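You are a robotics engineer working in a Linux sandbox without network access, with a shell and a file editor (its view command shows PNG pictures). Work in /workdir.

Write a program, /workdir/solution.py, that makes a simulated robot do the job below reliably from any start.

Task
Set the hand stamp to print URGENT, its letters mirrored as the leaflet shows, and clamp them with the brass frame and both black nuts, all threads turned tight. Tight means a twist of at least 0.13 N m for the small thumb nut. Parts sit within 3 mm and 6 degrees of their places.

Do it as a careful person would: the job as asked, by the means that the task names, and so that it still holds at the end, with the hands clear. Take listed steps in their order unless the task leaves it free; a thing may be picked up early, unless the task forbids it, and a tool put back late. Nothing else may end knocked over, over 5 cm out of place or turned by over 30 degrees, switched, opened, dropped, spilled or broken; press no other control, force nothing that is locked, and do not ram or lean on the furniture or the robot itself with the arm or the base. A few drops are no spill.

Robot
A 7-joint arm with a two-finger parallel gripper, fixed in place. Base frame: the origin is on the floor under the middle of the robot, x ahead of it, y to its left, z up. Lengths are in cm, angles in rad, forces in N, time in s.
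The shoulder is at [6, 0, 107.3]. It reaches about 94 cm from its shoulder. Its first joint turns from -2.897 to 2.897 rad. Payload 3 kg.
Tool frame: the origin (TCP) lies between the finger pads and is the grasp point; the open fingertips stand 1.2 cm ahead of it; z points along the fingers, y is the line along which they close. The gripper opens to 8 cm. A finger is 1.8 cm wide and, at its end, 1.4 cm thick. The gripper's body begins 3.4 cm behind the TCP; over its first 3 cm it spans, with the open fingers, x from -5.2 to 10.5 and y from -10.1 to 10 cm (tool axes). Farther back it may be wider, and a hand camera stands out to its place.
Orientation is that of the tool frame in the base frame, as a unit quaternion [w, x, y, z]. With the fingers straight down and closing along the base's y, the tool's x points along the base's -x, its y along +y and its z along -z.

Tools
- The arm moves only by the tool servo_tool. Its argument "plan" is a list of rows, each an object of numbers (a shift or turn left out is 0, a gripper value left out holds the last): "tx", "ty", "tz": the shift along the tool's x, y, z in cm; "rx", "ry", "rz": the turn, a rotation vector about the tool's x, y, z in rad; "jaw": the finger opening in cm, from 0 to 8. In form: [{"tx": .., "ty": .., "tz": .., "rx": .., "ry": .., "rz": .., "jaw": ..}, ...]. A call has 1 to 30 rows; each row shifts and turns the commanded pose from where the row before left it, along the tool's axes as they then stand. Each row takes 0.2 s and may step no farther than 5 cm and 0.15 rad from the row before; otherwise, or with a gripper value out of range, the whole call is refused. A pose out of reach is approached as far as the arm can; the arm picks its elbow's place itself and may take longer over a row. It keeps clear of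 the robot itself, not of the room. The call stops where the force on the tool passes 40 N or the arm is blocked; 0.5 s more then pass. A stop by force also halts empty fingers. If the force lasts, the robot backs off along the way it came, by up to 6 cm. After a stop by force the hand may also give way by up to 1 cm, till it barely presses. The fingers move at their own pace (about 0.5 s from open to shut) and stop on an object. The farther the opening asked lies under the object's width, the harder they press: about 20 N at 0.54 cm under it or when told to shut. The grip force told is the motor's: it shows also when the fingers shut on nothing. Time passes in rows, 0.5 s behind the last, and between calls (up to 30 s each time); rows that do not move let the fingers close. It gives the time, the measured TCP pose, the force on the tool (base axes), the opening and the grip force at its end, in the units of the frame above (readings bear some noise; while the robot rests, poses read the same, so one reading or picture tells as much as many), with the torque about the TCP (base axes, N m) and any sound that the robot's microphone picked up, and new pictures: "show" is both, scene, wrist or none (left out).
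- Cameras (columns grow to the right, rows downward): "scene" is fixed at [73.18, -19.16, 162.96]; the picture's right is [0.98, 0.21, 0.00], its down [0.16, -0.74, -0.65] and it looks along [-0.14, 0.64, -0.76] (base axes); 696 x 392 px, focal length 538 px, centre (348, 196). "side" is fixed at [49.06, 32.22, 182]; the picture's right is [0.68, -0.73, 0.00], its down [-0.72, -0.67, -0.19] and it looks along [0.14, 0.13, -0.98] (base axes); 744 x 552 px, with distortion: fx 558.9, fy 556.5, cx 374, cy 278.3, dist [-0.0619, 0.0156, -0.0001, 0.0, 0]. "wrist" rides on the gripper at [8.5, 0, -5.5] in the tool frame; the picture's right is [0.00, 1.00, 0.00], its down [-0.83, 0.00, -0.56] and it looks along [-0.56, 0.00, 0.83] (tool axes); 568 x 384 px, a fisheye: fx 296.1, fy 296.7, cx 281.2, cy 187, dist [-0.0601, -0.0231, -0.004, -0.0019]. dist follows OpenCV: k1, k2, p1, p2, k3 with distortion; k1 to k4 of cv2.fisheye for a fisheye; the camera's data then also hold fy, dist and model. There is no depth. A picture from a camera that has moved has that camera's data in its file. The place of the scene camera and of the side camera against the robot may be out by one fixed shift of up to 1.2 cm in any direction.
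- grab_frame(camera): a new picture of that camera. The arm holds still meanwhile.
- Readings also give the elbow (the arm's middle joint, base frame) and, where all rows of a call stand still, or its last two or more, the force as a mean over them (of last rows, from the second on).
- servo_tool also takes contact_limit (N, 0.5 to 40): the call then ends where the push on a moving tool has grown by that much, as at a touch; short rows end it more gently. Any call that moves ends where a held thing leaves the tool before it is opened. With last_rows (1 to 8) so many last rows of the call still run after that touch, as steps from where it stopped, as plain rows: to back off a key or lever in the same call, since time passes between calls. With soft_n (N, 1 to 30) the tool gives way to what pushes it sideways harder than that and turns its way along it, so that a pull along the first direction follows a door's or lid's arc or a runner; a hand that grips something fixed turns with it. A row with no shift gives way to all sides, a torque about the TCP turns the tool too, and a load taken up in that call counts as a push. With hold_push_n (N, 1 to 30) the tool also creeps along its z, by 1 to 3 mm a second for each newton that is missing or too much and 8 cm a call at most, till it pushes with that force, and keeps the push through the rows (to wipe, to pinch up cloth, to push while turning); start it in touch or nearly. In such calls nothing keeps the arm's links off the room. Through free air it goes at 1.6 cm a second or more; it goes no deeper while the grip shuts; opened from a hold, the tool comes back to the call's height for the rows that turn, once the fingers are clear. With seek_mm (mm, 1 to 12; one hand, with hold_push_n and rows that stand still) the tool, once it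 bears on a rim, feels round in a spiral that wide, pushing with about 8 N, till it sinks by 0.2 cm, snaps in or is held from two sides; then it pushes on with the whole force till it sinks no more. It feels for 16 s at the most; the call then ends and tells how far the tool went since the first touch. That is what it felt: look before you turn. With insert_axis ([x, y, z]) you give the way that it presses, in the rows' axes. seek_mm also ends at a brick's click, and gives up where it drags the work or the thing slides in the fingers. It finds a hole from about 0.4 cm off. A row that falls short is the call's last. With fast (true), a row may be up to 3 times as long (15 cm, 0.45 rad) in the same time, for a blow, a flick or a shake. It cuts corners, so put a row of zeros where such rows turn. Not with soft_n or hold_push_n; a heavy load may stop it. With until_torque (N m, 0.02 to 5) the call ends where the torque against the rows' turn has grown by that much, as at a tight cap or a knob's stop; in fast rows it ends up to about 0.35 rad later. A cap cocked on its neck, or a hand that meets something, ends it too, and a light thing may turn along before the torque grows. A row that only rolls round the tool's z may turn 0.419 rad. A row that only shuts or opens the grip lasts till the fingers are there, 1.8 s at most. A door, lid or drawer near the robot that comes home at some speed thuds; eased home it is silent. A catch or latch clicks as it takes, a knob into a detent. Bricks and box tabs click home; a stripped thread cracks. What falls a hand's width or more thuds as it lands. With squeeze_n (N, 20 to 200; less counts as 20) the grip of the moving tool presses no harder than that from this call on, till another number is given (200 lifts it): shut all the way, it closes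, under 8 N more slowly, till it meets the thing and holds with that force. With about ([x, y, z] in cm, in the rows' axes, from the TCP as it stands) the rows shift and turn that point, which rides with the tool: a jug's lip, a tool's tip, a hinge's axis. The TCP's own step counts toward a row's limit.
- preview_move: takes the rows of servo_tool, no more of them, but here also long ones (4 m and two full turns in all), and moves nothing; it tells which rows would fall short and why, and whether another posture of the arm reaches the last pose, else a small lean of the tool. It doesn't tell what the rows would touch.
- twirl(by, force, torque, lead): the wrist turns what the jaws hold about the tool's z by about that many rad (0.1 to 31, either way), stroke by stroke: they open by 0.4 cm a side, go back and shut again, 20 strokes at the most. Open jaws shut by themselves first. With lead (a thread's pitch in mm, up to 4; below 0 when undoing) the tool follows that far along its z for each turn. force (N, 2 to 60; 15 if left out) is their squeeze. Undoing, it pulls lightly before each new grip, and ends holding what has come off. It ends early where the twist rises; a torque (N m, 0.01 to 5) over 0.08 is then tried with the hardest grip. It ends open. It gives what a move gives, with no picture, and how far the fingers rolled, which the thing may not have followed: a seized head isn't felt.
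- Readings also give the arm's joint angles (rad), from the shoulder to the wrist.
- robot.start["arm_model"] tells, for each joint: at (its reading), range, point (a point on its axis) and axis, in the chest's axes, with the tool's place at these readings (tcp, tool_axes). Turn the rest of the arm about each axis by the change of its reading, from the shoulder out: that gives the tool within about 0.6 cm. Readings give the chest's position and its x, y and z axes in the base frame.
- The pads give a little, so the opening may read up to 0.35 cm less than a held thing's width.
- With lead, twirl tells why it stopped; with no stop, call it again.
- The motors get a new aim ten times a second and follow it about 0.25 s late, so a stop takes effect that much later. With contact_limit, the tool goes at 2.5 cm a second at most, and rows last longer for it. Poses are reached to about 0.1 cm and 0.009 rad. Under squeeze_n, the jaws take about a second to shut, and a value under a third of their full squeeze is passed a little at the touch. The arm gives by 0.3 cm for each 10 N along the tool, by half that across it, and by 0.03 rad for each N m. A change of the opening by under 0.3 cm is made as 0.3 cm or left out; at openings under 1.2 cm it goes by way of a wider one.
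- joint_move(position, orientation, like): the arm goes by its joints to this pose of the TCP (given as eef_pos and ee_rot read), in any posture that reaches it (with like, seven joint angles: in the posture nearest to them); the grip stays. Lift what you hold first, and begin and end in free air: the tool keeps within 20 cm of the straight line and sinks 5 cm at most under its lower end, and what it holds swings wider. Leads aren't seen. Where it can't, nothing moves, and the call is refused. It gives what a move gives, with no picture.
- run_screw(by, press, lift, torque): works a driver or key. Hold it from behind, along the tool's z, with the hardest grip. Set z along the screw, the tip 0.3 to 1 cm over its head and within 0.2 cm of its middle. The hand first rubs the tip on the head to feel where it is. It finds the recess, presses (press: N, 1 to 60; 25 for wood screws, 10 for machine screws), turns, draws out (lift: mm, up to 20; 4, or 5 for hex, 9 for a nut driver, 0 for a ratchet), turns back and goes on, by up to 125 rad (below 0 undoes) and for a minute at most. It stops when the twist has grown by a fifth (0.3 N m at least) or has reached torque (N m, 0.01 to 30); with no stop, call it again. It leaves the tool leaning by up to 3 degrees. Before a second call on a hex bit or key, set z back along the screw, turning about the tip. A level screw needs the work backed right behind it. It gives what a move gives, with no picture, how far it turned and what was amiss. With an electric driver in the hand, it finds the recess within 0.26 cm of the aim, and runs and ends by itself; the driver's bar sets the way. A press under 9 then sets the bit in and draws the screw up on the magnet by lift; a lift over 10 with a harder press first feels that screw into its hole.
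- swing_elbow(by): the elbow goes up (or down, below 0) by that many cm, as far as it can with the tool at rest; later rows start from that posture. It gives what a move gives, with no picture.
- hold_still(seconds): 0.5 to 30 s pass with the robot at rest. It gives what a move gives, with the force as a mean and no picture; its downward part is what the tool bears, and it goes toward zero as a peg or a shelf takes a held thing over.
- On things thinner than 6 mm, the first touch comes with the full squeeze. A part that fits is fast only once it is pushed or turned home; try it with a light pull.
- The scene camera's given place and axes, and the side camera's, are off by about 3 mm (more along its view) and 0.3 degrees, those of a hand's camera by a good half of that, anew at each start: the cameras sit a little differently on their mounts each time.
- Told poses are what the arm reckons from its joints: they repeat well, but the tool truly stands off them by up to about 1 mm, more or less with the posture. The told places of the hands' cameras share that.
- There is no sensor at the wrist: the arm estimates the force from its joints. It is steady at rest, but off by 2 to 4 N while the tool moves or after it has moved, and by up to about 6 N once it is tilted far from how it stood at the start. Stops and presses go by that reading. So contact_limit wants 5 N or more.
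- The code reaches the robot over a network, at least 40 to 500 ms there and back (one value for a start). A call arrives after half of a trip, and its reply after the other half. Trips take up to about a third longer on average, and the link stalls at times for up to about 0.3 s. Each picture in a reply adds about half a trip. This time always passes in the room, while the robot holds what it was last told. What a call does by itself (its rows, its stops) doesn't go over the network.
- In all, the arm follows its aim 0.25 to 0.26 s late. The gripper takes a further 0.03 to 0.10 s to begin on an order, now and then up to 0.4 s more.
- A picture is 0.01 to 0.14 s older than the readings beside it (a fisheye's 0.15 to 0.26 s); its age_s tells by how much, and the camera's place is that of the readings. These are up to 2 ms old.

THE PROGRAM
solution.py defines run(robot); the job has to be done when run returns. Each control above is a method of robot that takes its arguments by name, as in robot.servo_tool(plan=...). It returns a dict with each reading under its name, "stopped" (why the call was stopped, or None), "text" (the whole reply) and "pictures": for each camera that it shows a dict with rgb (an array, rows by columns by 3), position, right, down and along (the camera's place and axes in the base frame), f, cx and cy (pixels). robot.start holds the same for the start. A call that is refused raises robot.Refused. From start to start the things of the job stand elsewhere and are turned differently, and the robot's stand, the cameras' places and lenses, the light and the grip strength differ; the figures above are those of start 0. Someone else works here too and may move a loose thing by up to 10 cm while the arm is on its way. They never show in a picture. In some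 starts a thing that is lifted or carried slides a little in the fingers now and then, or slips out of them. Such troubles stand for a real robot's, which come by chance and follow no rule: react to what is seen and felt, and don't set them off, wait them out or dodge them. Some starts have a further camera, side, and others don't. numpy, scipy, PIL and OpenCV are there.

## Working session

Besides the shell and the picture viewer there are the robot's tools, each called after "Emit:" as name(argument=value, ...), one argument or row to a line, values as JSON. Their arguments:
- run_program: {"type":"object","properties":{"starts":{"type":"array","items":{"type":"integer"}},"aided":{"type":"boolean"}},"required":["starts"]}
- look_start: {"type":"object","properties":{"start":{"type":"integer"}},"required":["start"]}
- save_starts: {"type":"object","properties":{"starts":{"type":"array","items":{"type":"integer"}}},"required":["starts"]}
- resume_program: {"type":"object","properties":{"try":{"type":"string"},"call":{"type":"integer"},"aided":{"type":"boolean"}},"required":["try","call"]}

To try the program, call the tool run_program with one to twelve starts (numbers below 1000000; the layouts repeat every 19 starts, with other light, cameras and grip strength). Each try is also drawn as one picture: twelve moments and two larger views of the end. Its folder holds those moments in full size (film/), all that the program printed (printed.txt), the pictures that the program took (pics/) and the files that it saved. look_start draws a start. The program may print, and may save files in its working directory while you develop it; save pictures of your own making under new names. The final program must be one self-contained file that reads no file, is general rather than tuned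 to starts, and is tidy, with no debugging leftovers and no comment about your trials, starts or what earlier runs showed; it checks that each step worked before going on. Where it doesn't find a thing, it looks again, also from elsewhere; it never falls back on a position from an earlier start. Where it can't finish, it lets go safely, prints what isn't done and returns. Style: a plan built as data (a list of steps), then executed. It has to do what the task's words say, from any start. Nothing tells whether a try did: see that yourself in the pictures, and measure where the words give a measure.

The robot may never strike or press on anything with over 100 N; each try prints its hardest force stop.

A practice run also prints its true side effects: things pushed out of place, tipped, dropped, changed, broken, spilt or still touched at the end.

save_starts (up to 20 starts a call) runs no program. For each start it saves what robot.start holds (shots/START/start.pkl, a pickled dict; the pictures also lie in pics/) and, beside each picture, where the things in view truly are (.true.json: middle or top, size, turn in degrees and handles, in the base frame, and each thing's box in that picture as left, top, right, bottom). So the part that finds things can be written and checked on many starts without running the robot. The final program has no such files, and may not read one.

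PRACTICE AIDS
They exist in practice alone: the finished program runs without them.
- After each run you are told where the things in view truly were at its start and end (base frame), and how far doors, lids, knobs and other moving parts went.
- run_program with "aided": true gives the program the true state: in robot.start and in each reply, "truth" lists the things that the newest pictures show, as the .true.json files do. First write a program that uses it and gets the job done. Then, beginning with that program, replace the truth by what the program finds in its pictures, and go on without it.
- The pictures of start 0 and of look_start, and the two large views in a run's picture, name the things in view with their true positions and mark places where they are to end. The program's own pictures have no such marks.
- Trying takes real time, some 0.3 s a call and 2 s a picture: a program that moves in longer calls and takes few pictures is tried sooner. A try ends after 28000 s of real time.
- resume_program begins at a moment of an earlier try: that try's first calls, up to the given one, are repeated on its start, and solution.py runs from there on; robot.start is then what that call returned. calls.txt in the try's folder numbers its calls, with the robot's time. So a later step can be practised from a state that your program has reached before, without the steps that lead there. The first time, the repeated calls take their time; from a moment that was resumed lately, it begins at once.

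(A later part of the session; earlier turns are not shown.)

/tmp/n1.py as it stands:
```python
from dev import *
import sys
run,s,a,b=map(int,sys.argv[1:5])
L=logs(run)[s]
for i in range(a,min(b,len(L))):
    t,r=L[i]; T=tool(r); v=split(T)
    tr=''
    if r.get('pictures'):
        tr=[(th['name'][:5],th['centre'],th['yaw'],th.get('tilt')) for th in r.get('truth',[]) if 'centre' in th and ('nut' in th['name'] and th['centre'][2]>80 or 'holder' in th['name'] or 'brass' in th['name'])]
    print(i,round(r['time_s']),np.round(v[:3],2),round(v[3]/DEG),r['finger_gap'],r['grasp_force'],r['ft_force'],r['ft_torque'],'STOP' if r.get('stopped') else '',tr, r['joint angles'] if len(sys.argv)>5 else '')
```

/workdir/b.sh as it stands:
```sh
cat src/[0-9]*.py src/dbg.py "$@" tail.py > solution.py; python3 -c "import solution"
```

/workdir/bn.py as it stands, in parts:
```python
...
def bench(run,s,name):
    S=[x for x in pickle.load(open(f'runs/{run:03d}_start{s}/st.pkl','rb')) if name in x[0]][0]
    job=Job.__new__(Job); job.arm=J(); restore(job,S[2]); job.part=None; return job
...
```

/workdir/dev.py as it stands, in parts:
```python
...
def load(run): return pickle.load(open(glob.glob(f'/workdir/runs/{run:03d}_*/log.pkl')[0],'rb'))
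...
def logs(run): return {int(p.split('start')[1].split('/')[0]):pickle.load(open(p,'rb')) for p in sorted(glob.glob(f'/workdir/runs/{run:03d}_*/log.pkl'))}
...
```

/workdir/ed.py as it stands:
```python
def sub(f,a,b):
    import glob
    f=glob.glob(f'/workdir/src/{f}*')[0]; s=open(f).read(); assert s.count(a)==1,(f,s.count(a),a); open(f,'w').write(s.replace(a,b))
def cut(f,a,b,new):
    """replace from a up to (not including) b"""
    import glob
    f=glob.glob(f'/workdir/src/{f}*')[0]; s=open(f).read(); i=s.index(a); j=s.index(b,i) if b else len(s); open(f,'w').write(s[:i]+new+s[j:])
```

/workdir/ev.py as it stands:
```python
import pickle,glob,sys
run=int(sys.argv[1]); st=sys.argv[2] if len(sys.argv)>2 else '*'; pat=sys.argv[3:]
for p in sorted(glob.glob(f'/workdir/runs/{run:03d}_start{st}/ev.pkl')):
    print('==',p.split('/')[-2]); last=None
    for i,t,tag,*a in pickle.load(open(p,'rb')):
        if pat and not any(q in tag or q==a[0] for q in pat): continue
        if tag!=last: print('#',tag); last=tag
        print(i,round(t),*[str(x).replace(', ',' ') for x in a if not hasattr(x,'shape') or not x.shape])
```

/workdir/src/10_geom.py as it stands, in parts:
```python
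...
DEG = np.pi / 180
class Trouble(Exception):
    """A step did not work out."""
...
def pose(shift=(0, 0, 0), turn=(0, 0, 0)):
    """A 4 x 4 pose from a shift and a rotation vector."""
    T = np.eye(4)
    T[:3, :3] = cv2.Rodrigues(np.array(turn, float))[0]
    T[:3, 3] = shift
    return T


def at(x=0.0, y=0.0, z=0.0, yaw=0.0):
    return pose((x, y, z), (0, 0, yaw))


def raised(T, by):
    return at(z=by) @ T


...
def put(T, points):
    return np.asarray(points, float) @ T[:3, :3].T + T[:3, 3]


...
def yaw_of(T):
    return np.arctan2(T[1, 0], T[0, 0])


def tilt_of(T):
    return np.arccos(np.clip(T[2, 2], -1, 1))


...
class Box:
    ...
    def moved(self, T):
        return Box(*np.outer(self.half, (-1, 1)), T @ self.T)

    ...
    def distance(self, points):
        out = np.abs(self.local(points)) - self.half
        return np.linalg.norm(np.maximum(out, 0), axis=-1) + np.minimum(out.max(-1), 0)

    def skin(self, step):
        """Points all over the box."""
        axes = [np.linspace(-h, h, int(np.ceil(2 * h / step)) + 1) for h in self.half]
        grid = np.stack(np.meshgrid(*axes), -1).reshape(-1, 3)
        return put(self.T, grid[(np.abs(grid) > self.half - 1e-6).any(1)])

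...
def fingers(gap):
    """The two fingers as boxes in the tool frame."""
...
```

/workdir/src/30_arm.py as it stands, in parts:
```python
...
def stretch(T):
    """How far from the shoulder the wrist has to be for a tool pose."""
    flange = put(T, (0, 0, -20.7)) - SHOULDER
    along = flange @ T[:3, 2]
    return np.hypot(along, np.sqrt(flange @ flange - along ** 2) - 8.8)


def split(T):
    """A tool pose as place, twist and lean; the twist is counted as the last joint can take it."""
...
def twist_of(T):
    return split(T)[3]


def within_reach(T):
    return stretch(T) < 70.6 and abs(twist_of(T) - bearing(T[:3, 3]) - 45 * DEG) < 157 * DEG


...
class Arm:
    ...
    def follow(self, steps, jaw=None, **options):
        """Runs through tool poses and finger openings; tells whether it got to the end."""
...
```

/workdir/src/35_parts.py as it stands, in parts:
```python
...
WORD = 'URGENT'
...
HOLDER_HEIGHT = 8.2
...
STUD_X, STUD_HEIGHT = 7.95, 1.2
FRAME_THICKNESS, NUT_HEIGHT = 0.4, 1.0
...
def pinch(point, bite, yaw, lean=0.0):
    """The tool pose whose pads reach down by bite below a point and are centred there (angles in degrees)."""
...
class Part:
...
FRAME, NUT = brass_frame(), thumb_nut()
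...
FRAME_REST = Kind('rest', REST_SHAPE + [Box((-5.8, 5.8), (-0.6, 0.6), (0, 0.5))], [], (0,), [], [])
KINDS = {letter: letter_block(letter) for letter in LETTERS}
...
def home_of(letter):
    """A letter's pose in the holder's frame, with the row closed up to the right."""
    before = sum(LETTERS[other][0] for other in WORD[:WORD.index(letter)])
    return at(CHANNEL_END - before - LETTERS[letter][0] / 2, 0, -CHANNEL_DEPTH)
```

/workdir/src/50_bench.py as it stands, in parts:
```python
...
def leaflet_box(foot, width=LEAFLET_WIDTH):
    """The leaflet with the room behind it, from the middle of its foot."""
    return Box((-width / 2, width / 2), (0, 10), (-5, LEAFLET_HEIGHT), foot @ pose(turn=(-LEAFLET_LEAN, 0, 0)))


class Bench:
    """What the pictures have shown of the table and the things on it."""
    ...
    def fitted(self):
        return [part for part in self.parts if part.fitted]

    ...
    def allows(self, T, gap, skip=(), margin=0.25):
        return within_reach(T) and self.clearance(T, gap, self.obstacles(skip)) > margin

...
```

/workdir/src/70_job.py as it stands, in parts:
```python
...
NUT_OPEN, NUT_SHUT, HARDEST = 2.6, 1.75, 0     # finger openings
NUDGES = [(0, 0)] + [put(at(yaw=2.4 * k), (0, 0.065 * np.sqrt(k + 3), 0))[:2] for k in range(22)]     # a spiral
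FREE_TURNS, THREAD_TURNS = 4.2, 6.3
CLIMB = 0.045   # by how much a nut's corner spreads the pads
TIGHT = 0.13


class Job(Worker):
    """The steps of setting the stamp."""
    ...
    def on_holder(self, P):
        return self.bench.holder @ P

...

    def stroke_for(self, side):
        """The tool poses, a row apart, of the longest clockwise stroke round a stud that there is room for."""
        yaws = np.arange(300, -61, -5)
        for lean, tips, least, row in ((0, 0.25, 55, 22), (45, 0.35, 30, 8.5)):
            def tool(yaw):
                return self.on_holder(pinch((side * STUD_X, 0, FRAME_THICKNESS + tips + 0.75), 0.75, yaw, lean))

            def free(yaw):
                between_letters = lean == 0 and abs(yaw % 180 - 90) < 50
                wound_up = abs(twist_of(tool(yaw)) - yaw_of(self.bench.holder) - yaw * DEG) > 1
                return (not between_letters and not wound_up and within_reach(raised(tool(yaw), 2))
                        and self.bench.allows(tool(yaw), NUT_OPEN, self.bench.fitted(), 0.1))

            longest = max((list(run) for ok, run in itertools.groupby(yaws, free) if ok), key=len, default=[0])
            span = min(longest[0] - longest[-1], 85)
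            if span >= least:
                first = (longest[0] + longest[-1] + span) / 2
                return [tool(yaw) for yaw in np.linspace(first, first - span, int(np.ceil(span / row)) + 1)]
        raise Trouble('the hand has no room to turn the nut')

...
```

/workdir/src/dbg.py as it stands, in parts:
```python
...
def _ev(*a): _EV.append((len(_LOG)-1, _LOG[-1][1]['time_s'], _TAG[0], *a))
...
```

```bash
cd /workdir && for r in 041 042 043 044 045 046 047 048 050; do echo "### $r"; cut -c1-170 runs/${r}_*/printed.txt | head -26; done; tail -n +22 xg.py
```

```text
### 041
before [(113.0, [82.1, 44.6, 83.6])] 2.66 [0.6, -0.6, -0.4] [-0.13, 0.16, -0.04]
moved [(112.0, [82.0, 44.5, 83.6])] 2.66 [0.3, -1.2, -0.3] [0.0, 0.1, -0.02]
jaw 1.75 [(112.0, [82.0, 44.5, 83.6])] 2.09 [0.3, -0.8, -0.2] [-0.01, 0.1, -0.04]
moved [(58.0, [82.0, 44.6, 83.6])] 2.09 [3.0, -2.3, -1.1] [-0.01, 0.24, -0.17]
jaw 2.6 [(58.0, [82.0, 44.6, 83.6])] 2.58 [1.1, -1.0, 0.0] [0.02, 0.44, -0.06]
call 2 19 [(2.0, [82.0, 44.5, 83.6])] 2.58 [0.5, -1.0, -0.1] [-0.04, 0.25, -0.06]
call 3 19 [(-52.0, [82.0, 44.6, 83.5])] 2.62 [1.1, 0.1, -0.6] [-0.16, 0.25, -0.08]
call 4 19 [(-108.0, [82.0, 44.5, 83.5])] 2.58 [-0.1, -0.1, -0.1] [-0.14, 0.22, -0.15]
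call 5 19 [(-163.0, [82.0, 44.5, 83.5])] 2.62 [1.1, -1.2, 0.1] [-0.08, 0.33, -0.02]
call 6 19 [(141.0, [82.0, 44.6, 83.5])] 2.55 [-0.2, -0.7, 0.8] [-0.01, 0.29, 0.0]
call 7 19 [(86.0, [82.0, 44.6, 83.5])] 2.62 [1.4, -0.2, -1.1] [-0.08, 0.25, -0.24]
call 8 19 [(31.0, [82.0, 44.5, 83.5])] 2.66 [1.2, -1.2, 0.4] [-0.01, 0.3, -0.08]
call 9 19 [(-24.0, [82.0, 44.6, 83.5])] 2.62 [0.8, -1.6, 0.5] [-0.05, 0.29, -0.03]
call 10 19 [(-79.0, [82.0, 44.6, 83.5])] 2.55 [1.2, -0.4, -0.2] [-0.09, 0.28, -0.22]
call 11 19 [(-134.0, [82.0, 44.6, 83.4])] 2.62 [0.0, -1.1, 0.4] [-0.01, 0.2, -0.13]
call 12 19 [(172.0, [82.0, 44.6, 83.4])] 2.55 [0.7, -1.2, -0.3] [-0.05, 0.28, -0.03]
call 13 19 [(117.0, [82.0, 44.6, 83.4])] 2.62 [0.6, -1.1, 0.0] [0.01, 0.26, -0.16]
call 14 19 [(64.0, [82.0, 44.6, 83.4])] 2.55 [0.2, -0.3, 0.2] [-0.07, 0.25, -0.14]
call 15 19 [(9.0, [82.0, 44.6, 83.4])] 2.62 [0.9, -0.5, 0.0] [-0.1, 0.31, -0.11]
call 16 19 [(-44.0, [82.1, 44.6, 83.4])] 2.55 [0.7, -0.2, 0.1] [-0.09, 0.17, -0.22]
call 17 19 [(-98.0, [82.0, 44.6, 83.4])] 2.62 [0.7, -0.7, -0.1] [-0.03, 0.34, -0.11]
call 18 19 [(-160.0, [82.0, 44.6, 83.4])] 2.55 [0.8, -0.9, 0.5] [-0.12, 0.33, -0.08]
call 19 19 [(144.0, [82.0, 44.6, 83.3])] 2.58 [0.8, -1.3, 0.1] [-0.01, 0.14, -0.13]
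call 20 19 [(89.0, [82.0, 44.6, 83.3])] 2.62 [-0.1, -0.1, -0.1] [-0.1, 0.15, -0.22]
call 21 19 [(34.0, [82.0, 44.6, 83.3])] 2.55 [0.7, -1.2, -1.7] [0.01, 0.1, -0.13]
call 22 19 [(-20.0, [82.0, 44.6, 83.3])] 2.62 [0.1, -1.0, -0.9] [-0.05, 0.18, -0.16]
### 042
stroke [[7.97, -0.21, 2.23, -95.78, -104.53, -39.67], [7.78, -0.12, 2.23, -147.94, -46.65, -61.28]] 9 60.00000000000001
before [(110.0, [82.0, 44.5, 83.1])] 2.58 [2.1, 0.0, 0.6] [-0.17, 0.42, -0.12]
shut [(110.0, [82.0, 44.5, 83.1])] 2.05 [0.5, 0.3, 0.7] [-0.17, 0.07, -0.2]
  step [(110.0, [82.0, 44.5, 83.1])] 2.01 [0.5, -1.0, 0.0] [-0.04, 0.19, -0.06]
  step [(110.0, [82.0, 44.6, 83.1])] 2.01 [-1.4, -1.7, -0.2] [-0.06, 0.25, 0.18]
  step [(110.0, [82.0, 44.5, 83.1])] 2.05 [-1.8, -1.3, -0.2] [-0.16, 0.19, 0.14]
  step [(109.0, [82.0, 44.5, 83.1])] 2.09 [1.7, -1.8, 0.1] [-0.11, 0.21, 0.13]
  step [(110.0, [82.0, 44.5, 83.1])] 2.05 [-0.7, 1.4, -0.3] [0.0, 0.32, -0.04]
  step [(110.0, [82.1, 44.5, 83.1])] 2.01 [0.0, 0.8, 0.4] [-0.1, 0.26, -0.08]
  step [(110.0, [82.1, 44.5, 83.1])] 2.01 [-1.9, -0.8, -0.1] [-0.25, 0.21, 0.15]
  step [(109.0, [82.0, 44.5, 83.1])] 2.05 [0.3, -0.5, 0.4] [-0.12, 0.44, 0.0]
open [(109.0, [82.0, 44.5, 83.1])] 2.55 [0.9, -0.1, 0.3] [-0.04, 0.39, -0.16]
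shut [(110.0, [82.0, 44.5, 83.1])] 2.05 [1.2, -0.6, 0.0] [-0.2, 0.24, -0.19]
  step [(110.0, [82.0, 44.5, 83.1])] 2.01 [0.7, -0.4, -0.3] [-0.11, 0.25, -0.06]
  step [(110.0, [82.0, 44.6, 83.1])] 2.01 [-1.2, -1.3, -0.3] [-0.19, 0.18, 0.19]
  step [(109.0, [82.0, 44.5, 83.1])] 2.05 [0.2, 1.0, 0.7] [-0.13, 0.35, 0.08]
  step [(109.0, [82.0, 44.5, 83.1])] 2.09 [1.1, 0.1, -0.7] [-0.11, 0.2, -0.04]
  step [(109.0, [82.0, 44.5, 83.1])] 2.05 [1.2, 0.5, 1.1] [-0.12, 0.31, -0.12]
  step [(110.0, [82.0, 44.5, 83.1])] 2.01 [1.7, -0.1, 0.3] [-0.24, 0.42, -0.27]
  step [(109.0, [82.0, 44.5, 83.1])] 2.01 [-1.3, -1.5, -0.5] [-0.33, 0.29, 0.18]
  step [(109.0, [82.0, 44.5, 83.1])] 2.05 [-0.1, -1.7, 0.1] [-0.15, 0.32, 0.07]
open [(109.0, [82.0, 44.5, 83.1])] 2.55 [0.8, -0.6, 0.7] [-0.18, 0.4, -0.19]
shut [(110.0, [82.0, 44.5, 83.1])] 2.05 [1.8, -0.4, -0.4] [-0.26, 0.14, -0.16]
  step [(110.0, [82.0, 44.5, 83.1])] 2.01 [0.9, -0.2, -0.3] [-0.2, 0.26, -0.01]
  step [(110.0, [82.0, 44.5, 83.1])] 2.01 [-2.0, -0.5, -1.0] [-0.12, 0.06, 0.13]
  step [(109.0, [82.0, 44.5, 83.1])] 2.05 [0.3, -1.2, -0.8] [-0.05, 0.1, 0.11]
### 043
The nut stands still in the hardest grip and bears 0.27 N m.
SIDE -1 (112.0, [70.7, 55.9, 83.6], 0) (77.0, [70.7, 55.9, 83.1], 0) past 35.0
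The nut stands still in the hardest grip and bears 0.23 N m.
SIDE 1 (71.0, [82.0, 44.5, 83.6], 0) (37.0, [82.1, 44.5, 83.1], 0) past 34.0
The stamp is set to URGENT and clamped.
t 948.8 calls 191 cpu 4
### 044
The nut stands still in the hardest grip and bears 0.28 N m.
SIDE -1 (71.0, [70.7, 55.8, 83.6], 0) (38.0, [70.8, 55.9, 83.1], 0) past 33.0
two R: stopped in row 10: the force on the tool passed its limit at 42 N (the readings are from after the stop); the commanded pose is now the measured one
The nut stands still in the hardest grip and bears 0.29 N m.
SIDE 1 (75.0, [82.1, 44.5, 83.1], 0) past 38.0
The stamp is set to URGENT and clamped.
t 1047.2 calls 223 cpu 4
### 045
before [(110.0, 83.1)] [(-46.0, [76.3, 50.2, 82.4], [82.2, 82.6])]
undone 3 [(-81.0, 83.1)] [(-45.0, [76.2, 50.2, 82.4], [82.2, 82.6])]
redone 3 [(110.0, 83.1)] [(-45.0, [76.3, 50.2, 82.4], [82.2, 82.6])]
undone 7 [(148.0, 83.2)] [(-45.0, [76.2, 50.2, 82.4], [82.2, 82.6])]
redone 7 [(88.0, 83.1)] [(-46.0, [76.3, 50.2, 82.4], [82.2, 82.6])]
The stamp is set to URGENT and clamped.
t 1121.7 calls 36 cpu 2
### 046
pressed None [-2.1, -2.0, 8.0] [-7.91, -0.14, 1.9, -115.56, -88.07, -48.04]
finish: stopped in row 12: the held thing left the tool; the commanded pose is now the measured one
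end [(86.0, 83.1)] [(-45.0, [76.3, 50.1, 82.4], [82.2, 82.6])]
PAST 27.0
The stamp is set to URGENT and clamped.
t 727.5 calls 38 cpu 2
### 047
pressed None [-0.2, -0.7, -0.3] [-7.94, -0.16, 2.38, -115.66, -88.29, -47.96]
end [(91.0, 83.1)] [(-45.0, [76.3, 50.2, 82.4], [82.2, 82.6])]
PAST 22.0
The stamp is set to URGENT and clamped.
t 675.3 calls 25 cpu 2
### 048
1 1.95 ('UNDO', None, [2.05, 2.05, 2.05, 2.05, 2.05, 2.05, 2.05, 2.05, 2.05, 2.05, 2.05, 2.05], 18.1) 110.0 152.0 109.0
1 1.85 ('UNDO', None, [2.05, 2.05, 2.05, 2.05, 2.05, 2.05, 2.05, 2.05, 2.05, 2.05, 2.05, 2.05], 19.2) 109.0 153.0 109.0
1 1.75 ('UNDO', None, [2.05, 2.05, 2.05, 2.05, 2.05, 2.05, 2.05, 2.05, 2.05, 2.05, 2.05, 2.05], 19.6) 109.0 152.0 109.0
1 0 ('UNDO', None, [2.01, 2.01, 2.01, 2.01, 2.01, 2.01, 2.01, 2.01, 2.01, 2.01, 2.01, 2.01], 34.0) 109.0 152.0 109.0
-1 1.95 ('UNDO', -0.19, [2.09, 2.13, 2.13, 2.09, 2.09, 2.05, 2.05, 2.05, 2.05, 2.09], 21.2) 38.0 39.0 37.0
-1 1.85 ('UNDO', -0.26, [2.09, 2.13, 2.13, 2.09, 2.05, 2.05, 2.05, 2.05, 2.05, 2.09], 21.7) 37.0 38.0 36.0
-1 1.75 ('UNDO', -0.1, [2.09, 2.13, 2.09, 2.09, 2.05, 2.05, 2.05, 2.05, 2.09], 18.8) 36.0 37.0 35.0
-1 0 ('UNDO', -0.32, [2.09, 2.09, 2.09, 2.05, 2.01, 2.01, 2.01, 2.01, 2.05], 33.8) 35.0 37.0 36.0
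The stamp is set to URGENT and clamped.
t 1294.2 calls 170 cpu 3
### 050
tighten the right nut: stopped in row 1: the held thing left the tool; the commanded pose is now the measured one
tighten the right nut: the nut jammed without clamping
tighten the right nut: stopped in row 10: the force on the tool passed its limit at 43 N (the readings are from after the stop); the commanded pose is now the measured on
The nut stands still in the hardest grip and bears 0.29 N m.
The stamp is set to URGENT and clamped.
t 1395.8 calls 205 cpu 3
    fwd = [*stroke[::-1], stroke[0], NUT_SHUT, *stroke[1:], stroke[-1], NUT_OPEN]
    back = [NUT_SHUT, *stroke[::-1], stroke[0], NUT_OPEN, *stroke[1:], stroke[-1]]
    for n in counts:
        for k in range(n): self.turn(back); self.arm.take_up_drift()
        _nut(self, f'undone {n}')
        for k in range(n + 2): self.turn(fwd); self.arm.take_up_drift()
        y = _nut(self, f'redone {n}')
        if 15 < (y0 - y) % 360 < 90: break
    self.move(raised(self.arm.aim, 2), step=0.9)
```

```bash
cd /workdir && cat > /tmp/r1.py <<'EOF'
from dev import *
H={'L0/17':(76.4,50.2),'L10':(79.9,46.7),'L13':(72.9,39.6)}
for s,L in {**logs(49),**logs(56)}.items():
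    for t,r in L[::-1]:
        h=[th for th in r.get('truth',[]) if 'holder' in th['name']]
        if h: H[f'L{s%19}']=tuple(h[0]['centre'][:2]); break
print(H)
for name in ('L0','L10','L4','L13'):
  h=at(*H[name],82.2,-45*DEG)
  for side in(-1,1):
    out=[]
    for lean in (0,15,25,35,45,55,65,75,85):
        ok=[y for y in range(120,380,1) if within_reach(raised(h@pinch((side*STUD_X,0,1.5),0.75,y,lean),0.0)) and abs(twist_of(h@pinch((side*STUD_X,0,1.5),0.75,y,lean))+45*DEG-y*DEG)<1]
        out.append(f'{lean}:{(min(ok),max(ok)) if ok else None}')
    print(name,side,*out)
EOF
python3 -c "exec(open('/tmp/r1.py').read())"
```

```text
{'L0/17': (76.4, 50.2), 'L10': (79.9, 46.7), 'L13': (72.9, 39.6), 'L3': (65.8, 39.7), 'L4': (65.8, 53.7), 'L17': (76.4, 50.3), 'L9': (65.8, 46.7), 'L0': (76.4, 50.2), 'L1': (58.7, 46.8)}
L0 -1 0:None 15:None 25:(229, 287) 35:(215, 287) 45:(210, 287) 55:(208, 287) 65:(207, 287) 75:(208, 287) 85:(211, 287)
L0 1 0:None 15:None 25:None 35:(230, 277) 45:(216, 277) 55:(211, 277) 65:(209, 277) 75:(209, 277) 85:(211, 277)
L10 -1 0:None 15:None 25:(233, 284) 35:(216, 284) 45:(209, 284) 55:(207, 284) 65:(206, 284) 75:(207, 284) 85:(209, 284)
L10 1 0:None 15:None 25:None 35:None 45:(228, 274) 55:(218, 274) 65:(215, 274) 75:(215, 274) 85:(217, 274)
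L4 -1 0:None 15:(196, 294) 25:(193, 294) 35:(193, 294) 45:(194, 294) 55:(195, 294) 65:(197, 294) 75:(199, 294) 85:(201, 294)
L4 1 0:None 15:(194, 283) 25:(188, 283) 35:(186, 283) 45:(186, 283) 55:(187, 283) 65:(188, 283) 75:(190, 283) 85:(193, 283)
L13 -1 0:(120, 283) 15:(139, 283) 25:(155, 283) 35:(162, 283) 45:(167, 283) 55:(170, 283) 65:(173, 283) 75:(176, 283) 85:(179, 283)
L13 1 0:None 15:(171, 272) 25:(169, 272) 35:(169, 272) 45:(170, 272) 55:(172, 272) 65:(173, 272) 75:(176, 272) 85:(178, 272)
```

```bash
cd /workdir && cat > /tmp/r2.py <<'EOF'
from dev import *
H={'L0':(76.4,50.2),'L10':(79.9,46.7),'L4':(65.8,53.7),'L13':(72.9,39.6)}
for name in H:
  h=at(*H[name],82.2,-45*DEG); b=Bench(h); b.leaflet=leaflet_box(h@at(0,9,-8.2))
  b.parts=[Part(KINDS[l],h@home_of(l),True) for l in WORD]
  for side in(-1,1):
   for gap in (2.6,):
    out=[]
    for lean in (25,35,45,50,55,60,65):
        tl=lambda y:h@pinch((side*STUD_X,0,1.5),0.75,y,lean)
        ok=[y for y in range(150,300,1) if within_reach(tl(y)) and abs(twist_of(tl(y))+45*DEG-y*DEG)<1 and b.allows(tl(y),gap,[],0.0) and b.allows(tl(y),gap,b.parts,0.1)]
        runs=[[k for k in g] for _,g in itertools.groupby(ok,lambda y,c=itertools.count():y-next(c))]
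        out.append(f'{lean}:{[(r[0],r[-1]) for r in runs]}')
    print(name,side,gap,*out)
h=np.eye(4); b=Bench(at(70,0,82.2)); h=b.holder; b.leaflet=leaflet_box(h@at(0,19,-8.2)); b.parts=[Part(KINDS[l],h@home_of(l),True) for l in WORD]
pts=np.vstack([put(p.pose,np.vstack([bx.skin(0.05) for bx in p.kind.shape])) for p in (b.parts[0],b.parts[-1])])
for side in (-1,1):
  for lean in (0,45,55):
    print(side,lean,[ (y,round(float(min(bx.moved(h@pinch((side*STUD_X,0,1.5 if lean else 1.4),0.75,y,lean)).distance(pts).min() for bx in fingers(2.6))),2)) for y in range(215,291,5)])
EOF
python3 -c "exec(open('/tmp/r2.py').read())"
```

```text
L0 -1 2.6 25:[(229, 238), (244, 245), (266, 277), (282, 285)] 35:[(215, 250), (255, 258), (263, 277), (280, 285)] 45:[(210, 252), (255, 260), (263, 277), (280, 285)] 50:[(208, 252), (255, 260), (263, 277), (281, 285)] 55:[(208, 252), (255, 260), (263, 277), (282, 285)] 60:[(207, 252), (255, 259), (263, 274), (277, 277), (284, 285)] 65:[(207, 250), (255, 258), (263, 274)]
L0 1 2.6 25:[] 35:[(230, 244)] 45:[(216, 244)] 50:[(213, 243)] 55:[(211, 241)] 60:[(218, 219), (222, 223), (225, 226), (229, 229), (236, 237)] 65:[]
L10 -1 2.6 25:[(233, 238), (244, 245), (266, 277), (282, 284)] 35:[(216, 250), (255, 258), (263, 277), (280, 284)] 45:[(209, 252), (255, 260), (263, 277), (280, 284)] 50:[(208, 252), (255, 260), (263, 277), (281, 284)] 55:[(207, 252), (255, 260), (263, 277), (282, 284)] 60:[(206, 252), (255, 259), (263, 274), (277, 277), (284, 284)] 65:[(206, 250), (255, 258), (263, 274)]
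L10 1 2.6 25:[] 35:[] 45:[(228, 244)] 50:[(222, 243)] 55:[(218, 241)] 60:[(218, 219), (222, 223), (225, 226), (229, 229), (236, 237)] 65:[]
L4 -1 2.6 25:[(193, 238), (244, 245), (266, 277), (282, 285), (290, 294)] 35:[(193, 250), (255, 258), (263, 277), (280, 285), (288, 294)] 45:[(194, 252), (255, 260), (263, 277), (280, 285), (288, 294)] 50:[(194, 252), (255, 260), (263, 277), (281, 285), (289, 294)] 55:[(195, 252), (255, 260), (263, 277), (282, 285), (290, 294)] 60:[(196, 252), (255, 259), (263, 274), (277, 277), (284, 285)] 65:[(197, 250), (255, 258), (263, 274)]
L4 1 2.6 25:[(188, 242)] 35:[(186, 244)] 45:[(202, 244)] 50:[(203, 243)] 55:[(206, 207), (211, 241)] 60:[(218, 219), (222, 223), (225, 226), (229, 229), (236, 237)] 65:[]
L13 -1 2.6 25:[(155, 238), (244, 245), (266, 277), (282, 283)] 35:[(162, 250), (255, 258), (263, 277), (280, 283)] 45:[(167, 252), (255, 260), (263, 277), (280, 283)] 50:[(169, 252), (255, 260), (263, 277), (281, 283)] 55:[(170, 252), (255, 260), (263, 277), (282, 283)] 60:[(172, 252), (255, 259), (263, 274), (277, 277)] 65:[(173, 250), (255, 258), (263, 274)]
L13 1 2.6 25:[(169, 242)] 35:[(169, 244)] 45:[(202, 244)] 50:[(203, 243)] 55:[(206, 207), (211, 241)] 60:[(218, 219), (222, 223), (225, 226), (229, 229), (236, 237)] 65:[]
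-1 0 [(215, 0.85), (220, 0.64), (225, 0.42), (230, 0.19), (235, 0.04), (240, -0.02), (245, -0.04), (250, -0.06), (255, -0.07), (260, -0.05), (265, -0.01), (270, 0.05), (275, -0.02), (280, -0.05), (285, -0.07), (290, -0.07)]
-1 45 [(215, 0.77), (220, 0.62), (225, 0.47), (230, 0.3), (235, 0.15), (240, 0.08), (245, 0.03), (250, 0.0), (255, -0.02), (260, -0.02), (265, 0.0), (270, 0.05), (275, 0.0), (280, -0.02), (285, -0.02), (290, 0.0)]
-1 55 [(215, 0.9), (220, 0.73), (225, 0.55), (230, 0.36), (235, 0.18), (240, 0.09), (245, 0.03), (250, 0.0), (255, -0.02), (260, -0.01), (265, 0.0), (270, 0.05), (275, -0.0), (280, -0.03), (285, -0.03), (290, -0.02)]
1 0 [(215, 0.74), (220, 0.54), (225, 0.32), (230, 0.1), (235, -0.05), (240, -0.11), (245, -0.13), (250, -0.15), (255, -0.15), (260, -0.14), (265, -0.11), (270, -0.05), (275, -0.11), (280, -0.13), (285, -0.15), (290, -0.14)]
1 45 [(215, 0.62), (220, 0.51), (225, 0.42), (230, 0.26), (235, 0.09), (240, -0.01), (245, -0.04), (250, -0.07), (255, -0.09), (260, -0.1), (265, -0.08), (270, -0.05), (275, -0.08), (280, -0.1), (285, -0.09), (290, -0.07)]
1 55 [(215, 0.38), (220, 0.26), (225, 0.19), (230, 0.11), (235, 0.0), (240, -0.03), (245, -0.07), (250, -0.09), (255, -0.1), (260, -0.11), (265, -0.09), (270, -0.05), (275, -0.09), (280, -0.1), (285, -0.09), (290, -0.07)]
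```

```bash
cd /workdir && for r in "108 288 298" "108 314 326" "108 335 341" "108 352 355" "108 366 371" "105 422 430" "112 349 355"; do python3 -c "import sys; sys.argv=['x','56']+'$r'.split(); exec(open('/tmp/n1.py').read())" | cut -c1-250; echo; done
```

```text
288 673 [ 78.180  34.020  84.430] 135 2.62 0.1 [0.9, 0.7, -2.7] [-0.24, -0.11, -0.17]   
289 679 [ 78.190  33.950  84.440] 135 2.56 0.0 [0.7, 0.1, -3.8] [-0.4, -0.13, 0.06]   
290 685 [ 78.220  33.930  84.430] 134 2.56 0.0 [3.0, 0.0, -1.3] [-0.26, 0.05, -0.17]   
291 692 [ 78.150  33.940  84.410] 135 2.59 0.1 [1.6, 1.2, -3.1] [-0.44, -0.05, -0.33]   
292 698 [ 78.230  34.000  84.430] 135 2.56 0.0 [-0.5, 0.3, -4.0] [-0.53, -0.31, -0.05]   
293 705 [ 78.220  33.910  84.470] 135 2.56 0.1 [-0.8, 0.9, -3.1] [-0.45, -0.37, 0.02]   
294 712 [ 78.200  33.960  84.430] 135 2.59 0.0 [1.1, 0.6, -3.2] [-0.38, -0.2, -0.08]   
295 716 [ 78.280  34.270  85.210] 220 1.76 0.0 [0.8, 4.2, 0.0] [-0.3, 0.04, -0.45] STOP  
296 717 [ 78.350  33.970  88.390] 220 1.76 0.0 [0.4, 2.7, -1.7] [-0.22, -0.14, -0.35]   
297 721 [ 78.370  33.750  86.440] 134 2.88 0.2 [1.8, -0.5, -2.0] [-0.24, -0.16, -0.07]   

314 791 [ 78.210  33.870  84.410] 134 2.56 0.2 [1.2, 0.7, -3.8] [-0.51, -0.17, -0.02]   
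315 798 [ 78.260  33.950  84.490] 135 2.62 0.1 [0.1, 0.1, -3.8] [-0.33, -0.31, 0.09]   
316 804 [ 78.210  33.840  84.380] 135 2.59 0.0 [-0.6, 0.5, -3.8] [-0.47, -0.3, 0.01]   
317 808 [ 78.140  33.870  84.490] 182 2.02 17.5 [1.4, 5.0, -0.6] [-0.2, 0.0, -0.28]   
318 809 [ 78.180  33.890  84.490] 178 2.05 18.2 [1.9, 4.8, -1.3] [-0.2, -0.17, -0.06]   
319 810 [ 78.140  33.900  84.490] 173 2.08 18.6 [2.4, 5.3, -1.3] [-0.35, 0.02, -0.17]   
320 812 [ 78.160  33.730  84.460] 173 2.59 0.0 [1.9, 1.9, -0.9] [-0.38, 0.13, -0.25]   
321 814 [ 78.170  33.950  84.440] 135 2.59 0.1 [-0.1, 0.2, -4.4] [-0.43, -0.36, 0.03]   
322 820 [ 78.190  33.790  84.980] 140 0.0 28.7 [-2.9, 0.6, 0.6] [-0.41, -0.07, -0.07] STOP  
323 822 [ 78.210  33.830  84.980] 140 0.61 0.1 [-1.1, 2.0, -3.0] [-0.57, -0.26, 0.01]   
324 824 [ 78.190  33.900  88.210] 140 0.61 0.1 [-0.6, 1.0, -4.4] [-0.47, -0.31, -0.02]   
325 825 [ 78.310  34.000  86.420] 132 2.91 0.1 [-0.1, 1.8, -3.7] [-0.57, -0.29, -0.1]   

335 840 [ 78.240  33.920  84.450] 162 2.05 18.2 [0.6, 3.4, -1.5] [-0.24, -0.11, 0.05]   
336 841 [ 78.290  33.930  84.450] 158 2.08 18.6 [0.8, 3.6, -2.9] [-0.39, -0.25, -0.03]   
337 842 [ 78.290  33.880  84.440] 158 2.56 0.1 [-0.5, 1.9, -3.4] [-0.38, -0.41, -0.13]   
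338 844 [ 78.270  33.950  84.410] 132 2.56 0.1 [1.2, -1.0, -2.5] [-0.29, -0.17, 0.08]   
339 850 [ 78.460  33.420  84.970] 166 0.0 28.7 [0.3, 2.5, -1.2] [-0.36, -0.16, -0.19] STOP  
340 851 [ 78.470  33.390  84.960] 166 0.61 0.3 [-0.1, 2.3, -1.1] [-0.41, -0.24, -0.23]   

352 869 [ 78.230  33.910  84.420] 160 2.66 0.2 [-0.4, 1.3, -2.4] [-0.19, -0.29, -0.19]   
353 872 [ 78.320  34.030  84.450] 135 2.66 0.1 [-0.1, -0.1, -3.1] [-0.26, -0.32, 0.0]   
354 876 [ 78.350  33.950  84.990] 205 0.0 26.8 [2.1, 3.5, -1.1] [-0.13, -0.01, -0.33] STOP  

366 895 [ 78.190  33.940  84.450] 161 2.05 19.6 [-0.8, 4.7, -2.2] [-0.35, -0.24, -0.02]   
367 897 [ 78.210  33.850  84.450] 160 2.66 0.1 [1.6, 1.6, -2.8] [-0.39, -0.19, -0.08]   
368 899 [ 78.330  33.960  84.390] 135 2.66 0.0 [0.2, -0.4, -3.1] [-0.15, -0.29, 0.04]   
369 905 [ 78.320  33.560  85.010] 169 0.0 25.1 [0.9, 2.1, -1.5] [-0.2, -0.25, -0.22] STOP  
370 906 [ 78.350  33.550  84.970] 169 0.61 0.0 [1.0, 1.3, -2.7] [-0.23, -0.3, -0.21]   

422 1067 [ 85.160  40.820  84.130] 208 2.07 17.8 [-2.9, -1.5, 1.5] [0.01, 0.16, -0.15]   
423 1069 [ 85.160  40.880  84.170] 209 2.54 0.0 [0.8, -0.7, 2.7] [0.08, 0.11, 0.12]   
424 1071 [ 85.150  40.830  84.120] 224 2.56 0.1 [-1.3, -0.3, 0.6] [0.1, -0.05, 0.31]   
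425 1072 [ 85.030  41.020  84.170] 184 2.56 0.1 [-2.3, -0.3, 2.2] [-0.02, 0.14, 0.22]   
426 1077 [ 85.070  40.980  84.120] 184 2.59 0.4 [-0.4, 0.1, 2.3] [0.06, 0.3, 0.28]   
427 1080 [ 85.850  41.220  84.880] 220 1.6 40.5 [28.6, 13.1, 4.9] [0.28, -0.14, -0.04]   
428 1082 [ 85.290  41.100  85.050] 217 0.0 29.4 [-1.1, 0.2, 2.4] [0.02, 0.07, 0.23] STOP  
429 1083 [ 85.290  41.100  85.050] 217 0.6 0.0 [-1.2, 0.3, 2.5] [0.03, 0.06, 0.22]   

349 923 [ 70.430  55.720  84.470] 202 2.09 21.2 [-5.5, 1.5, 0.2] [0.46, -0.12, 0.2]   
350 925 [ 70.430  55.730  84.470] 202 2.6 0.1 [-3.1, -2.2, 0.0] [0.43, -0.14, 0.0]   
351 928 [ 70.620  55.610  84.420] 170 2.6 0.2 [-2.2, 1.7, 2.5] [0.12, 0.03, 0.03]   
352 934 [ 70.580  55.590  84.530] 170 2.6 0.5 [0.5, -0.3, 2.2] [0.25, 0.32, 0.04]   
353 939 [ 70.660  55.460  85.140] 193 0.0 31.5 [-3.6, 0.0, 0.4] [0.24, -0.13, -0.01] STOP  
354 940 [ 70.720  55.360  85.100] 193 0.6 0.0 [-3.8, -1.0, 0.0] [0.29, -0.24, 0.03]   
```

```bash
cd /workdir && cat > /tmp/e5.py <<'EOF'
from ed import *
cut('70', "    def stroke_for(self, side):", "        raise Trouble('the hand has no room to turn the nut')", '''    def stroke_for(self, side):
        """The tool poses, a row apart, of the longest clockwise stroke round a stud that there is room for."""
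        yaws = np.arange(300, -61, -1)
        straddled = [part for part in self.bench.fitted() if part.kind in (FRAME, NUT)]
        for lean, tips, barred, least, row in STROKES:
            def tool(yaw):
                return self.on_holder(pinch((side * STUD_X, 0, FRAME_THICKNESS + tips + 0.75), 0.75, yaw, lean))

            def free(yaw):
                T = tool(yaw)
                wound_up = abs(twist_of(T) - yaw_of(self.bench.holder) - yaw * DEG) > 1
                return (abs(yaw % 180 - 90) >= barred and not wound_up and within_reach(raised(T, 2))
                        and self.bench.allows(T, NUT_OPEN, straddled, 0.02))

            longest = max((list(run) for ok, run in itertools.groupby(yaws, free) if ok), key=len, default=[0])
            span = longest[0] - longest[-1]
            if span >= least:
                return [tool(yaw) for yaw in np.linspace(longest[0], longest[-1], int(np.ceil(span / row)) + 1)]
''')
sub('70', "FREE_TURNS, THREAD_TURNS = 4.2, 6.3\n", """FREE_TURNS, THREAD_TURNS = 4.2, 6.3
# Ways to stroke a nut round; the leaning hand reaches farther. Each gives the lean, the fingertips' height over
# the frame, how far the fingers must stay from closing along the row (there one would catch on the end letter),
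# the least useful stroke and the turn in one row (angles in degrees).
STROKES = ((0, 0.25, 50, 55, 22), (45, 0.35, 33, 25, 8.5), (55, 0.38, 29, 14, 8.5))
""")
EOF
python3 -c "exec(open('/tmp/e5.py').read())"; cat > /tmp/r3.py <<'EOF'
from dev import *
import time
for run in (56,49,40,37,36):
  for p in sorted(glob.glob(f'runs/{run:03d}_*/st.pkl')):
    s=int(p.split('start')[1].split('/')[0]); ST=pickle.load(open(p,'rb'))
    c=[x for x in ST if 'nut' in x[0] and 'set on' not in x[0]]
    if not c: continue
    st=c[0][2]; job=Job.__new__(Job); b=job.bench=Bench(st['frame']@at(0,6,HOLDER_HEIGHT)); b.holder=st['holder']; b.leaflet.T,b.leaflet.half=st['leaflet']
    K={k.name:k for k in [NUT,FRAME,FRAME_REST,*KINDS.values()]}; b.parts=[Part(K[n],*r) for n,*r in st['parts']]
    out=[]; t=time.time()
    for side in(-1,1):
        try:
            S=job.stroke_for(side); out.append((round(180-tilt_of(S[0])/DEG),*[round((twist_of(T)-yaw_of(b.holder))/DEG) for T in (S[0],S[-1])],round(stretch(S[-1]),1)))
        except Trouble as e: out.append(str(e))
    print(s,f'L{s%19}',out,round(time.time()-t,1))
EOF
python3 -c "exec(open('/tmp/r3.py').read())" | sed 's/np.float64//g'
```

```text
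104 L9 [(0, 220, 140, (66.6)), (0, 220, 140, (68.5))] 0.7
105 L10 [(45, 237, 210, (70.4)), (55, 241, 218, (70.6))] 0.3
108 L13 [(0, 220, 140, (67.2)), (45, 237, 200, (63.9))] 0.6
112 L17 [(45, 236, 209, (70.6)), (55, 241, 211, (70.5))] 0.4
95 L0 [(45, 237, 209, (70.5)), (55, 241, 211, (70.5))] 0.4
96 L1 [(0, 220, 140, (61.6)), (0, 220, 140, (62.5))] 0.7
48 L10 [(45, 237, 208, (70.5)), (55, 241, 218, (70.6))] 0.3
60 L3 [(0, 220, 140, (61.7)), (0, 220, 140, (64.9))] 0.7
61 L4 [(45, 237, 193, (70.5)), (45, 237, 203, (66.7))] 0.4
93 L17 [(45, 237, 209, (70.5)), (55, 241, 210, (70.6))] 0.4
71 L14 [(0, 220, 140, (66.8)), (0, 220, 140, (69.7))] 0.7
76 L0 [(45, 237, 210, (70.5)), (55, 241, 211, (70.5))] 0.4
77 L1 [(0, 220, 140, (61.8)), (0, 220, 140, (62.6))] 0.7
86 L10 [(45, 237, 210, (70.4)), (55, 241, 219, (70.5))] 0.3
90 L14 [(0, 220, 140, (66.7)), (0, 220, 140, (69.9))] 0.7
93 L17 [(45, 237, 210, (70.5)), (55, 241, 211, (70.5))] 0.4
72 L15 [(0, 220, 140, (61.6)), (0, 220, 140, (63.4))] 0.7
73 L16 [(0, 220, 140, (62.1)), (0, 220, 140, (62.0))] 0.6
75 L18 [(0, 220, 140, (56.6)), (0, 220, 140, (58.8))] 0.7
89 L13 [(0, 220, 140, (67.4)), (45, 237, 203, (63.7))] 0.6
59 L2 [(0, 220, 140, (54.0)), (0, 220, 140, (60.6))] 0.7
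65 L8 [(0, 220, 140, (66.6)), (0, 220, 140, (67.5))] 0.7
66 L9 [(0, 220, 140, (66.4)), (0, 220, 140, (68.3))] 0.7
68 L11 [(0, 220, 140, (56.9)), (0, 220, 140, (60.3))] 0.7
69 L12 [(0, 220, 140, (61.6)), (0, 220, 140, (62.5))] 0.7
```

```bash
cd /workdir && cat mkres.py | cut -c1-200; cat > xk.py <<'EOF'

_turn0 = Job.turn; _cnt = [0, None]
def _turn2(self, steps):
    _turn0(self, steps)
    if sum(np.isscalar(s) for s in steps) == 2 and len(steps) > 7:
        _cnt[0] += 1
        if _cnt[0] % 8 == 0:
            self.arm.follow([self.arm.aim], show='wrist'); p = self.arm.pose[:2, 3]
            y = [(th['yaw'], th['centre'][2]) for th in self.arm.reply.get('truth', []) if 'nut' in th['name'] and 'centre' in th and np.linalg.norm(np.array(th['centre'][:2]) - p) < 3]
            if y:
                if _cnt[1] is not None: _ev('PER', round(((_cnt[1] - y[0][0]) % 360) / 8, 1), round((twist_of(steps[len(steps) // 2 - 1]) - twist_of(steps[0])) / DEG), y)
                _cnt[1] = y[0][0]
Job.turn = _turn2
EOF
python3 mkres.py 56 95 "run the left nut down"; sh b.sh res.py xk.py
```

```text
import pickle,sys,zlib,base64
run,st,name=int(sys.argv[1]),sys.argv[2],sys.argv[3]; n=int(sys.argv[4]) if len(sys.argv)>4 else 99
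S=[s for s in pickle.load(open(f'runs/{run:03d}_start{st}/st.pkl','rb')) if name in s[0]][0]
open('res.py','w').write(f'''
import zlib, base64
_k = [s[0] for s in PLAN].index({S[0]!r})
PLAN = [('restore', restore, _pk.loads(zlib.decompress(base64.b64decode({base64.b64encode(zlib.compress(pickle.dumps(S[2])))!r}))))] + PLAN[_k:_k+{n}]
''')
print(f'{run:03d}_start{st}',S[1])
056_start95 190
```

Emit:
resume_program(
  try="056_start95",
  call=190,
  aided=true,
)

```text
start 95: the program ran to its end; ended at 1327 s after 349 calls; force stops 0; side effects: none; picture: runs/057_start95/film.png
truly, at the start (base frame, cm): letter u block middle [65.1, 45.1, 75.2], turned 155.0 degrees; letter r block middle [45.9, 49.6, 75.2], turned 140.0 degrees; letter g block middle [55.5, 48.9, 75.2], turned 40.0 degrees; letter e block middle [63.8, 28.1, 75.2], turned 162.0 degrees; letter n block middle [59.7, 36.6, 75.2], turned 71.0 degrees; letter t block middle [67.2, 35.5, 75.2], turned -169.0 degrees; brass frame middle [79.7, 33.0, 75.6], turned -50.0 degrees; small thumb nut middle [72.3, 43.6, 74.5], turned 110.0 degrees; small thumb nut middle [68.0, 26.3, 74.5], turned 72.0 degrees; letter f block middle [51.5, 45.4, 75.2], turned -39.0 degrees; letter c block middle [60.9, 46.6, 75.2], turned -49.0 degrees; red tape gun middle [44.2, 70.2, 76.9], turned 55.0 degrees
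truly, at the end (base frame, cm): letter u block middle [79.4, 47.0, 82.6], turned -45.0 degrees; letter r block middle [78.2, 48.3, 82.6], turned -45.0 degrees; letter g block middle [76.9, 49.5, 82.6], turned -45.0 degrees; letter e block middle [75.7, 50.8, 82.6], turned -45.0 degrees; letter n block middle [74.5, 52.0, 82.6], turned 135.0 degrees; letter t block middle [73.3, 53.3, 82.6], turned -45.0 degrees; brass frame middle [76.4, 50.0, 82.4], turned -45.0 degrees; small thumb nut middle [70.8, 55.8, 83.1], turned 63.0 degrees; small thumb nut middle [82.0, 44.5, 83.1], turned 25.0 degrees; stamp holder middle [76.4, 50.2, 79.5], turned -45.0 degrees; letter c block middle [60.9, 46.6, 75.2], turned -49.0 degrees; letter f block middle [51.5, 45.4, 75.2], turned -39.0 degrees; frame rest middle [79.7, 33.0, 74.7], turned -50.0 degrees; stamp leaflet middle [90.9, 71.1, 87.3], turned -53.0 degrees; red tape gun middle [44.2, 70.2, 76.9], turned 55.0 degrees; sender label middle [99.3, 27.5, 80.5], turned 45.0 degrees
truly, parts that move: white carton right bottom flap turns from 90 (shut) to 0 (open) degrees: -0 at the start, -0 to -0 on the way, -0 at the end; white carton right wall turns from 90 (shut) to 0 (open) degrees: 2 at the start, 2 to 2 on the way, 2 at the end
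The nut stands still in the hardest grip and bears 0.46 N m.
The nut stands still in the hardest grip and bears 0.23 N m.
The stamp is set to URGENT and clamped.
t 1327.0 calls 343 cpu 5
```

```bash
cd /workdir && python3 chk.py 57 | cut -c1-400; python3 ev.py 057 95 | grep "PER\|twist\|UNDO\|#" | cut -c1-150; python3 mkres.py 56 112 "run the left nut down"; sh b.sh res.py xk.py
```

```text
== 95 (L0) t=1327 grip=43.7
    right lean 55 past 46.0 z 83.1;    left lean 45 past 46.0 z 83.1;
     [('t', None), ('t', 0.12), ('U', -0.23), ('t', 0.46), ('t', 0.53), ('t', 0.38), ('t', 0.16), ('U', -0.19), ('t', 0.09), ('t', 0.34), ('t', 0.27)]
    refit shares None 0.62
# run the left nut down
22 420 PER 28.0 28 [(23.0 83.5)]
31 455 PER 27.9 28 [(160.0 83.4)]
40 490 PER 27.8 28 [(-62.0 83.4)]
49 523 PER 28.4 28 [(71.0 83.3)]
58 558 PER 27.6 28 [(-150.0 83.3)]
# tighten the left nut
72 601 PER 28.2 28 [(-16.0 83.2)]
81 634 PER 23.4 28 [(157.0 83.2)]
90 668 PER 22.0 28 [(-19.0 83.1)]
99 704 PER 25.0 28 [(141.0 83.1)]
109 721 twist None [2.04 2.04 2.04 2.04 2.04 2.04 2.04] 17.1
121 744 twist 0.12 [2.11 2.11 2.11 2.11 2.06 2.04 2.04 2.04] 19.5
135 776 UNDO -0.23 [2.09 2.06 2.04 2.04 2.04 2.06 2.09] 22.1
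138 783 PER 9.2 28 [(67.0 83.1)]
148 800 twist 0.46 [2.06 2.04 2.02 2.02 1.99 1.99 2.02] 42.9
159 822 twist 0.53 [2.06 2.06 2.04 2.02 1.99 1.99 2.02] 43.1
171 844 twist 0.38 [2.06 2.06 2.04 2.02 2.02 1.99 1.99 2.02] 43.1
# set on the right nut
# run the right nut down
197 898 PER 10.5 31 [(-17.0 83.6)]
206 932 PER 30.9 31 [(96.0 83.5)]
215 967 PER 31.1 31 [(-153.0 83.4)]
224 1001 PER 30.8 31 [(-39.0 83.4)]
233 1035 PER 30.9 31 [(74.0 83.3)]
242 1070 PER 30.6 31 [(-171.0 83.3)]
# tighten the right nut
256 1112 PER 31.0 31 [(-59.0 83.2)]
265 1147 PER 30.2 31 [(59.0 83.2)]
274 1180 PER 31.4 31 [(168.0 83.1)]
286 1218 twist 0.16 [2.06 2.06 2.09] 18.7
288 1223 PER 17.4 31 [(29.0 83.1)]
299 1248 UNDO -0.19 [2.06 2.04 2.06 2.06 2.09] 18.1
312 1273 twist 0.09 [2.06 2.06 2.06 2.04 2.02 1.99 1.99 2.02] 43.3
324 1296 twist 0.34 [2.06 2.06 2.06 2.04 2.02 1.99 1.99 2.02] 43.0
326 1301 PER 0.4 31 [(26.0 83.1)]
337 1319 twist 0.27 [2.06 2.06 2.06 2.06 2.04 2.02 1.99 2.02] 42.9
# inspect the stamp
056_start112 201
```

Emit:
resume_program(
  try="056_start112",
  call=201,
  aided=true,
)

```text
start 112: the program ran to its end; ended at 1404 s after 407 calls; force stops 0; side effects: none; picture: runs/058_start112/film.png
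truly, at the start (base frame, cm): letter u block middle [53.2, 57.1, 75.2], turned -2.0 degrees; letter r block middle [57.1, 54.3, 75.2], turned -46.0 degrees; letter g block middle [59.9, 34.5, 75.2], turned 89.0 degrees; letter e block middle [75.6, 36.6, 75.2], turned 51.0 degrees; letter n block middle [67.3, 25.3, 75.2], turned -36.0 degrees; letter t block middle [53.9, 38.4, 75.2], turned -32.0 degrees; brass frame middle [73.0, 28.5, 75.6], turned -41.0 degrees; small thumb nut middle [66.4, 45.4, 74.5], turned 90.0 degrees; small thumb nut middle [72.1, 19.9, 74.5], turned -157.0 degrees; letter f block middle [51.5, 45.4, 75.2], turned -39.0 degrees
truly, at the end (base frame, cm): letter u block middle [79.4, 47.1, 82.6], turned -45.0 degrees; letter r block middle [78.2, 48.3, 82.6], turned -45.0 degrees; letter g block middle [76.9, 49.6, 82.6], turned -45.0 degrees; letter e block middle [75.7, 50.8, 82.6], turned -45.0 degrees; letter n block middle [74.5, 52.1, 82.6], turned 135.0 degrees; letter t block middle [73.2, 53.3, 82.6], turned -45.0 degrees; brass frame middle [76.4, 50.1, 82.4], turned -45.0 degrees; small thumb nut middle [70.8, 55.9, 83.1], turned 55.0 degrees; small thumb nut middle [82.0, 44.5, 83.1], turned 173.0 degrees; stamp holder middle [76.4, 50.2, 79.5], turned -45.0 degrees; letter c block middle [60.9, 46.6, 75.2], turned -49.0 degrees; stamp leaflet middle [88.7, 59.9, 87.3], turned -50.0 degrees; letter f block middle [51.5, 45.4, 75.2], turned -39.0 degrees; frame rest middle [73.0, 28.5, 74.7], turned -41.0 degrees; red tape gun middle [44.2, 70.2, 76.9], turned 55.0 degrees; sender label middle [99.3, 27.5, 80.5], turned 45.0 degrees
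truly, parts that move: white carton right wall turns from 90 (shut) to 0 (open) degrees: 2 at the start, 2 to 2 on the way, 2 at the end; white carton right bottom flap turns from 90 (shut) to 0 (open) degrees: -0 at the start, -0 to -0 on the way, -0 at the end
The nut stands still in the hardest grip and bears 0.24 N m.
The nut stands still in the hardest grip and bears 0.44 N m.
The stamp is set to URGENT and clamped.
t 1404.1 calls 401 cpu 5
```

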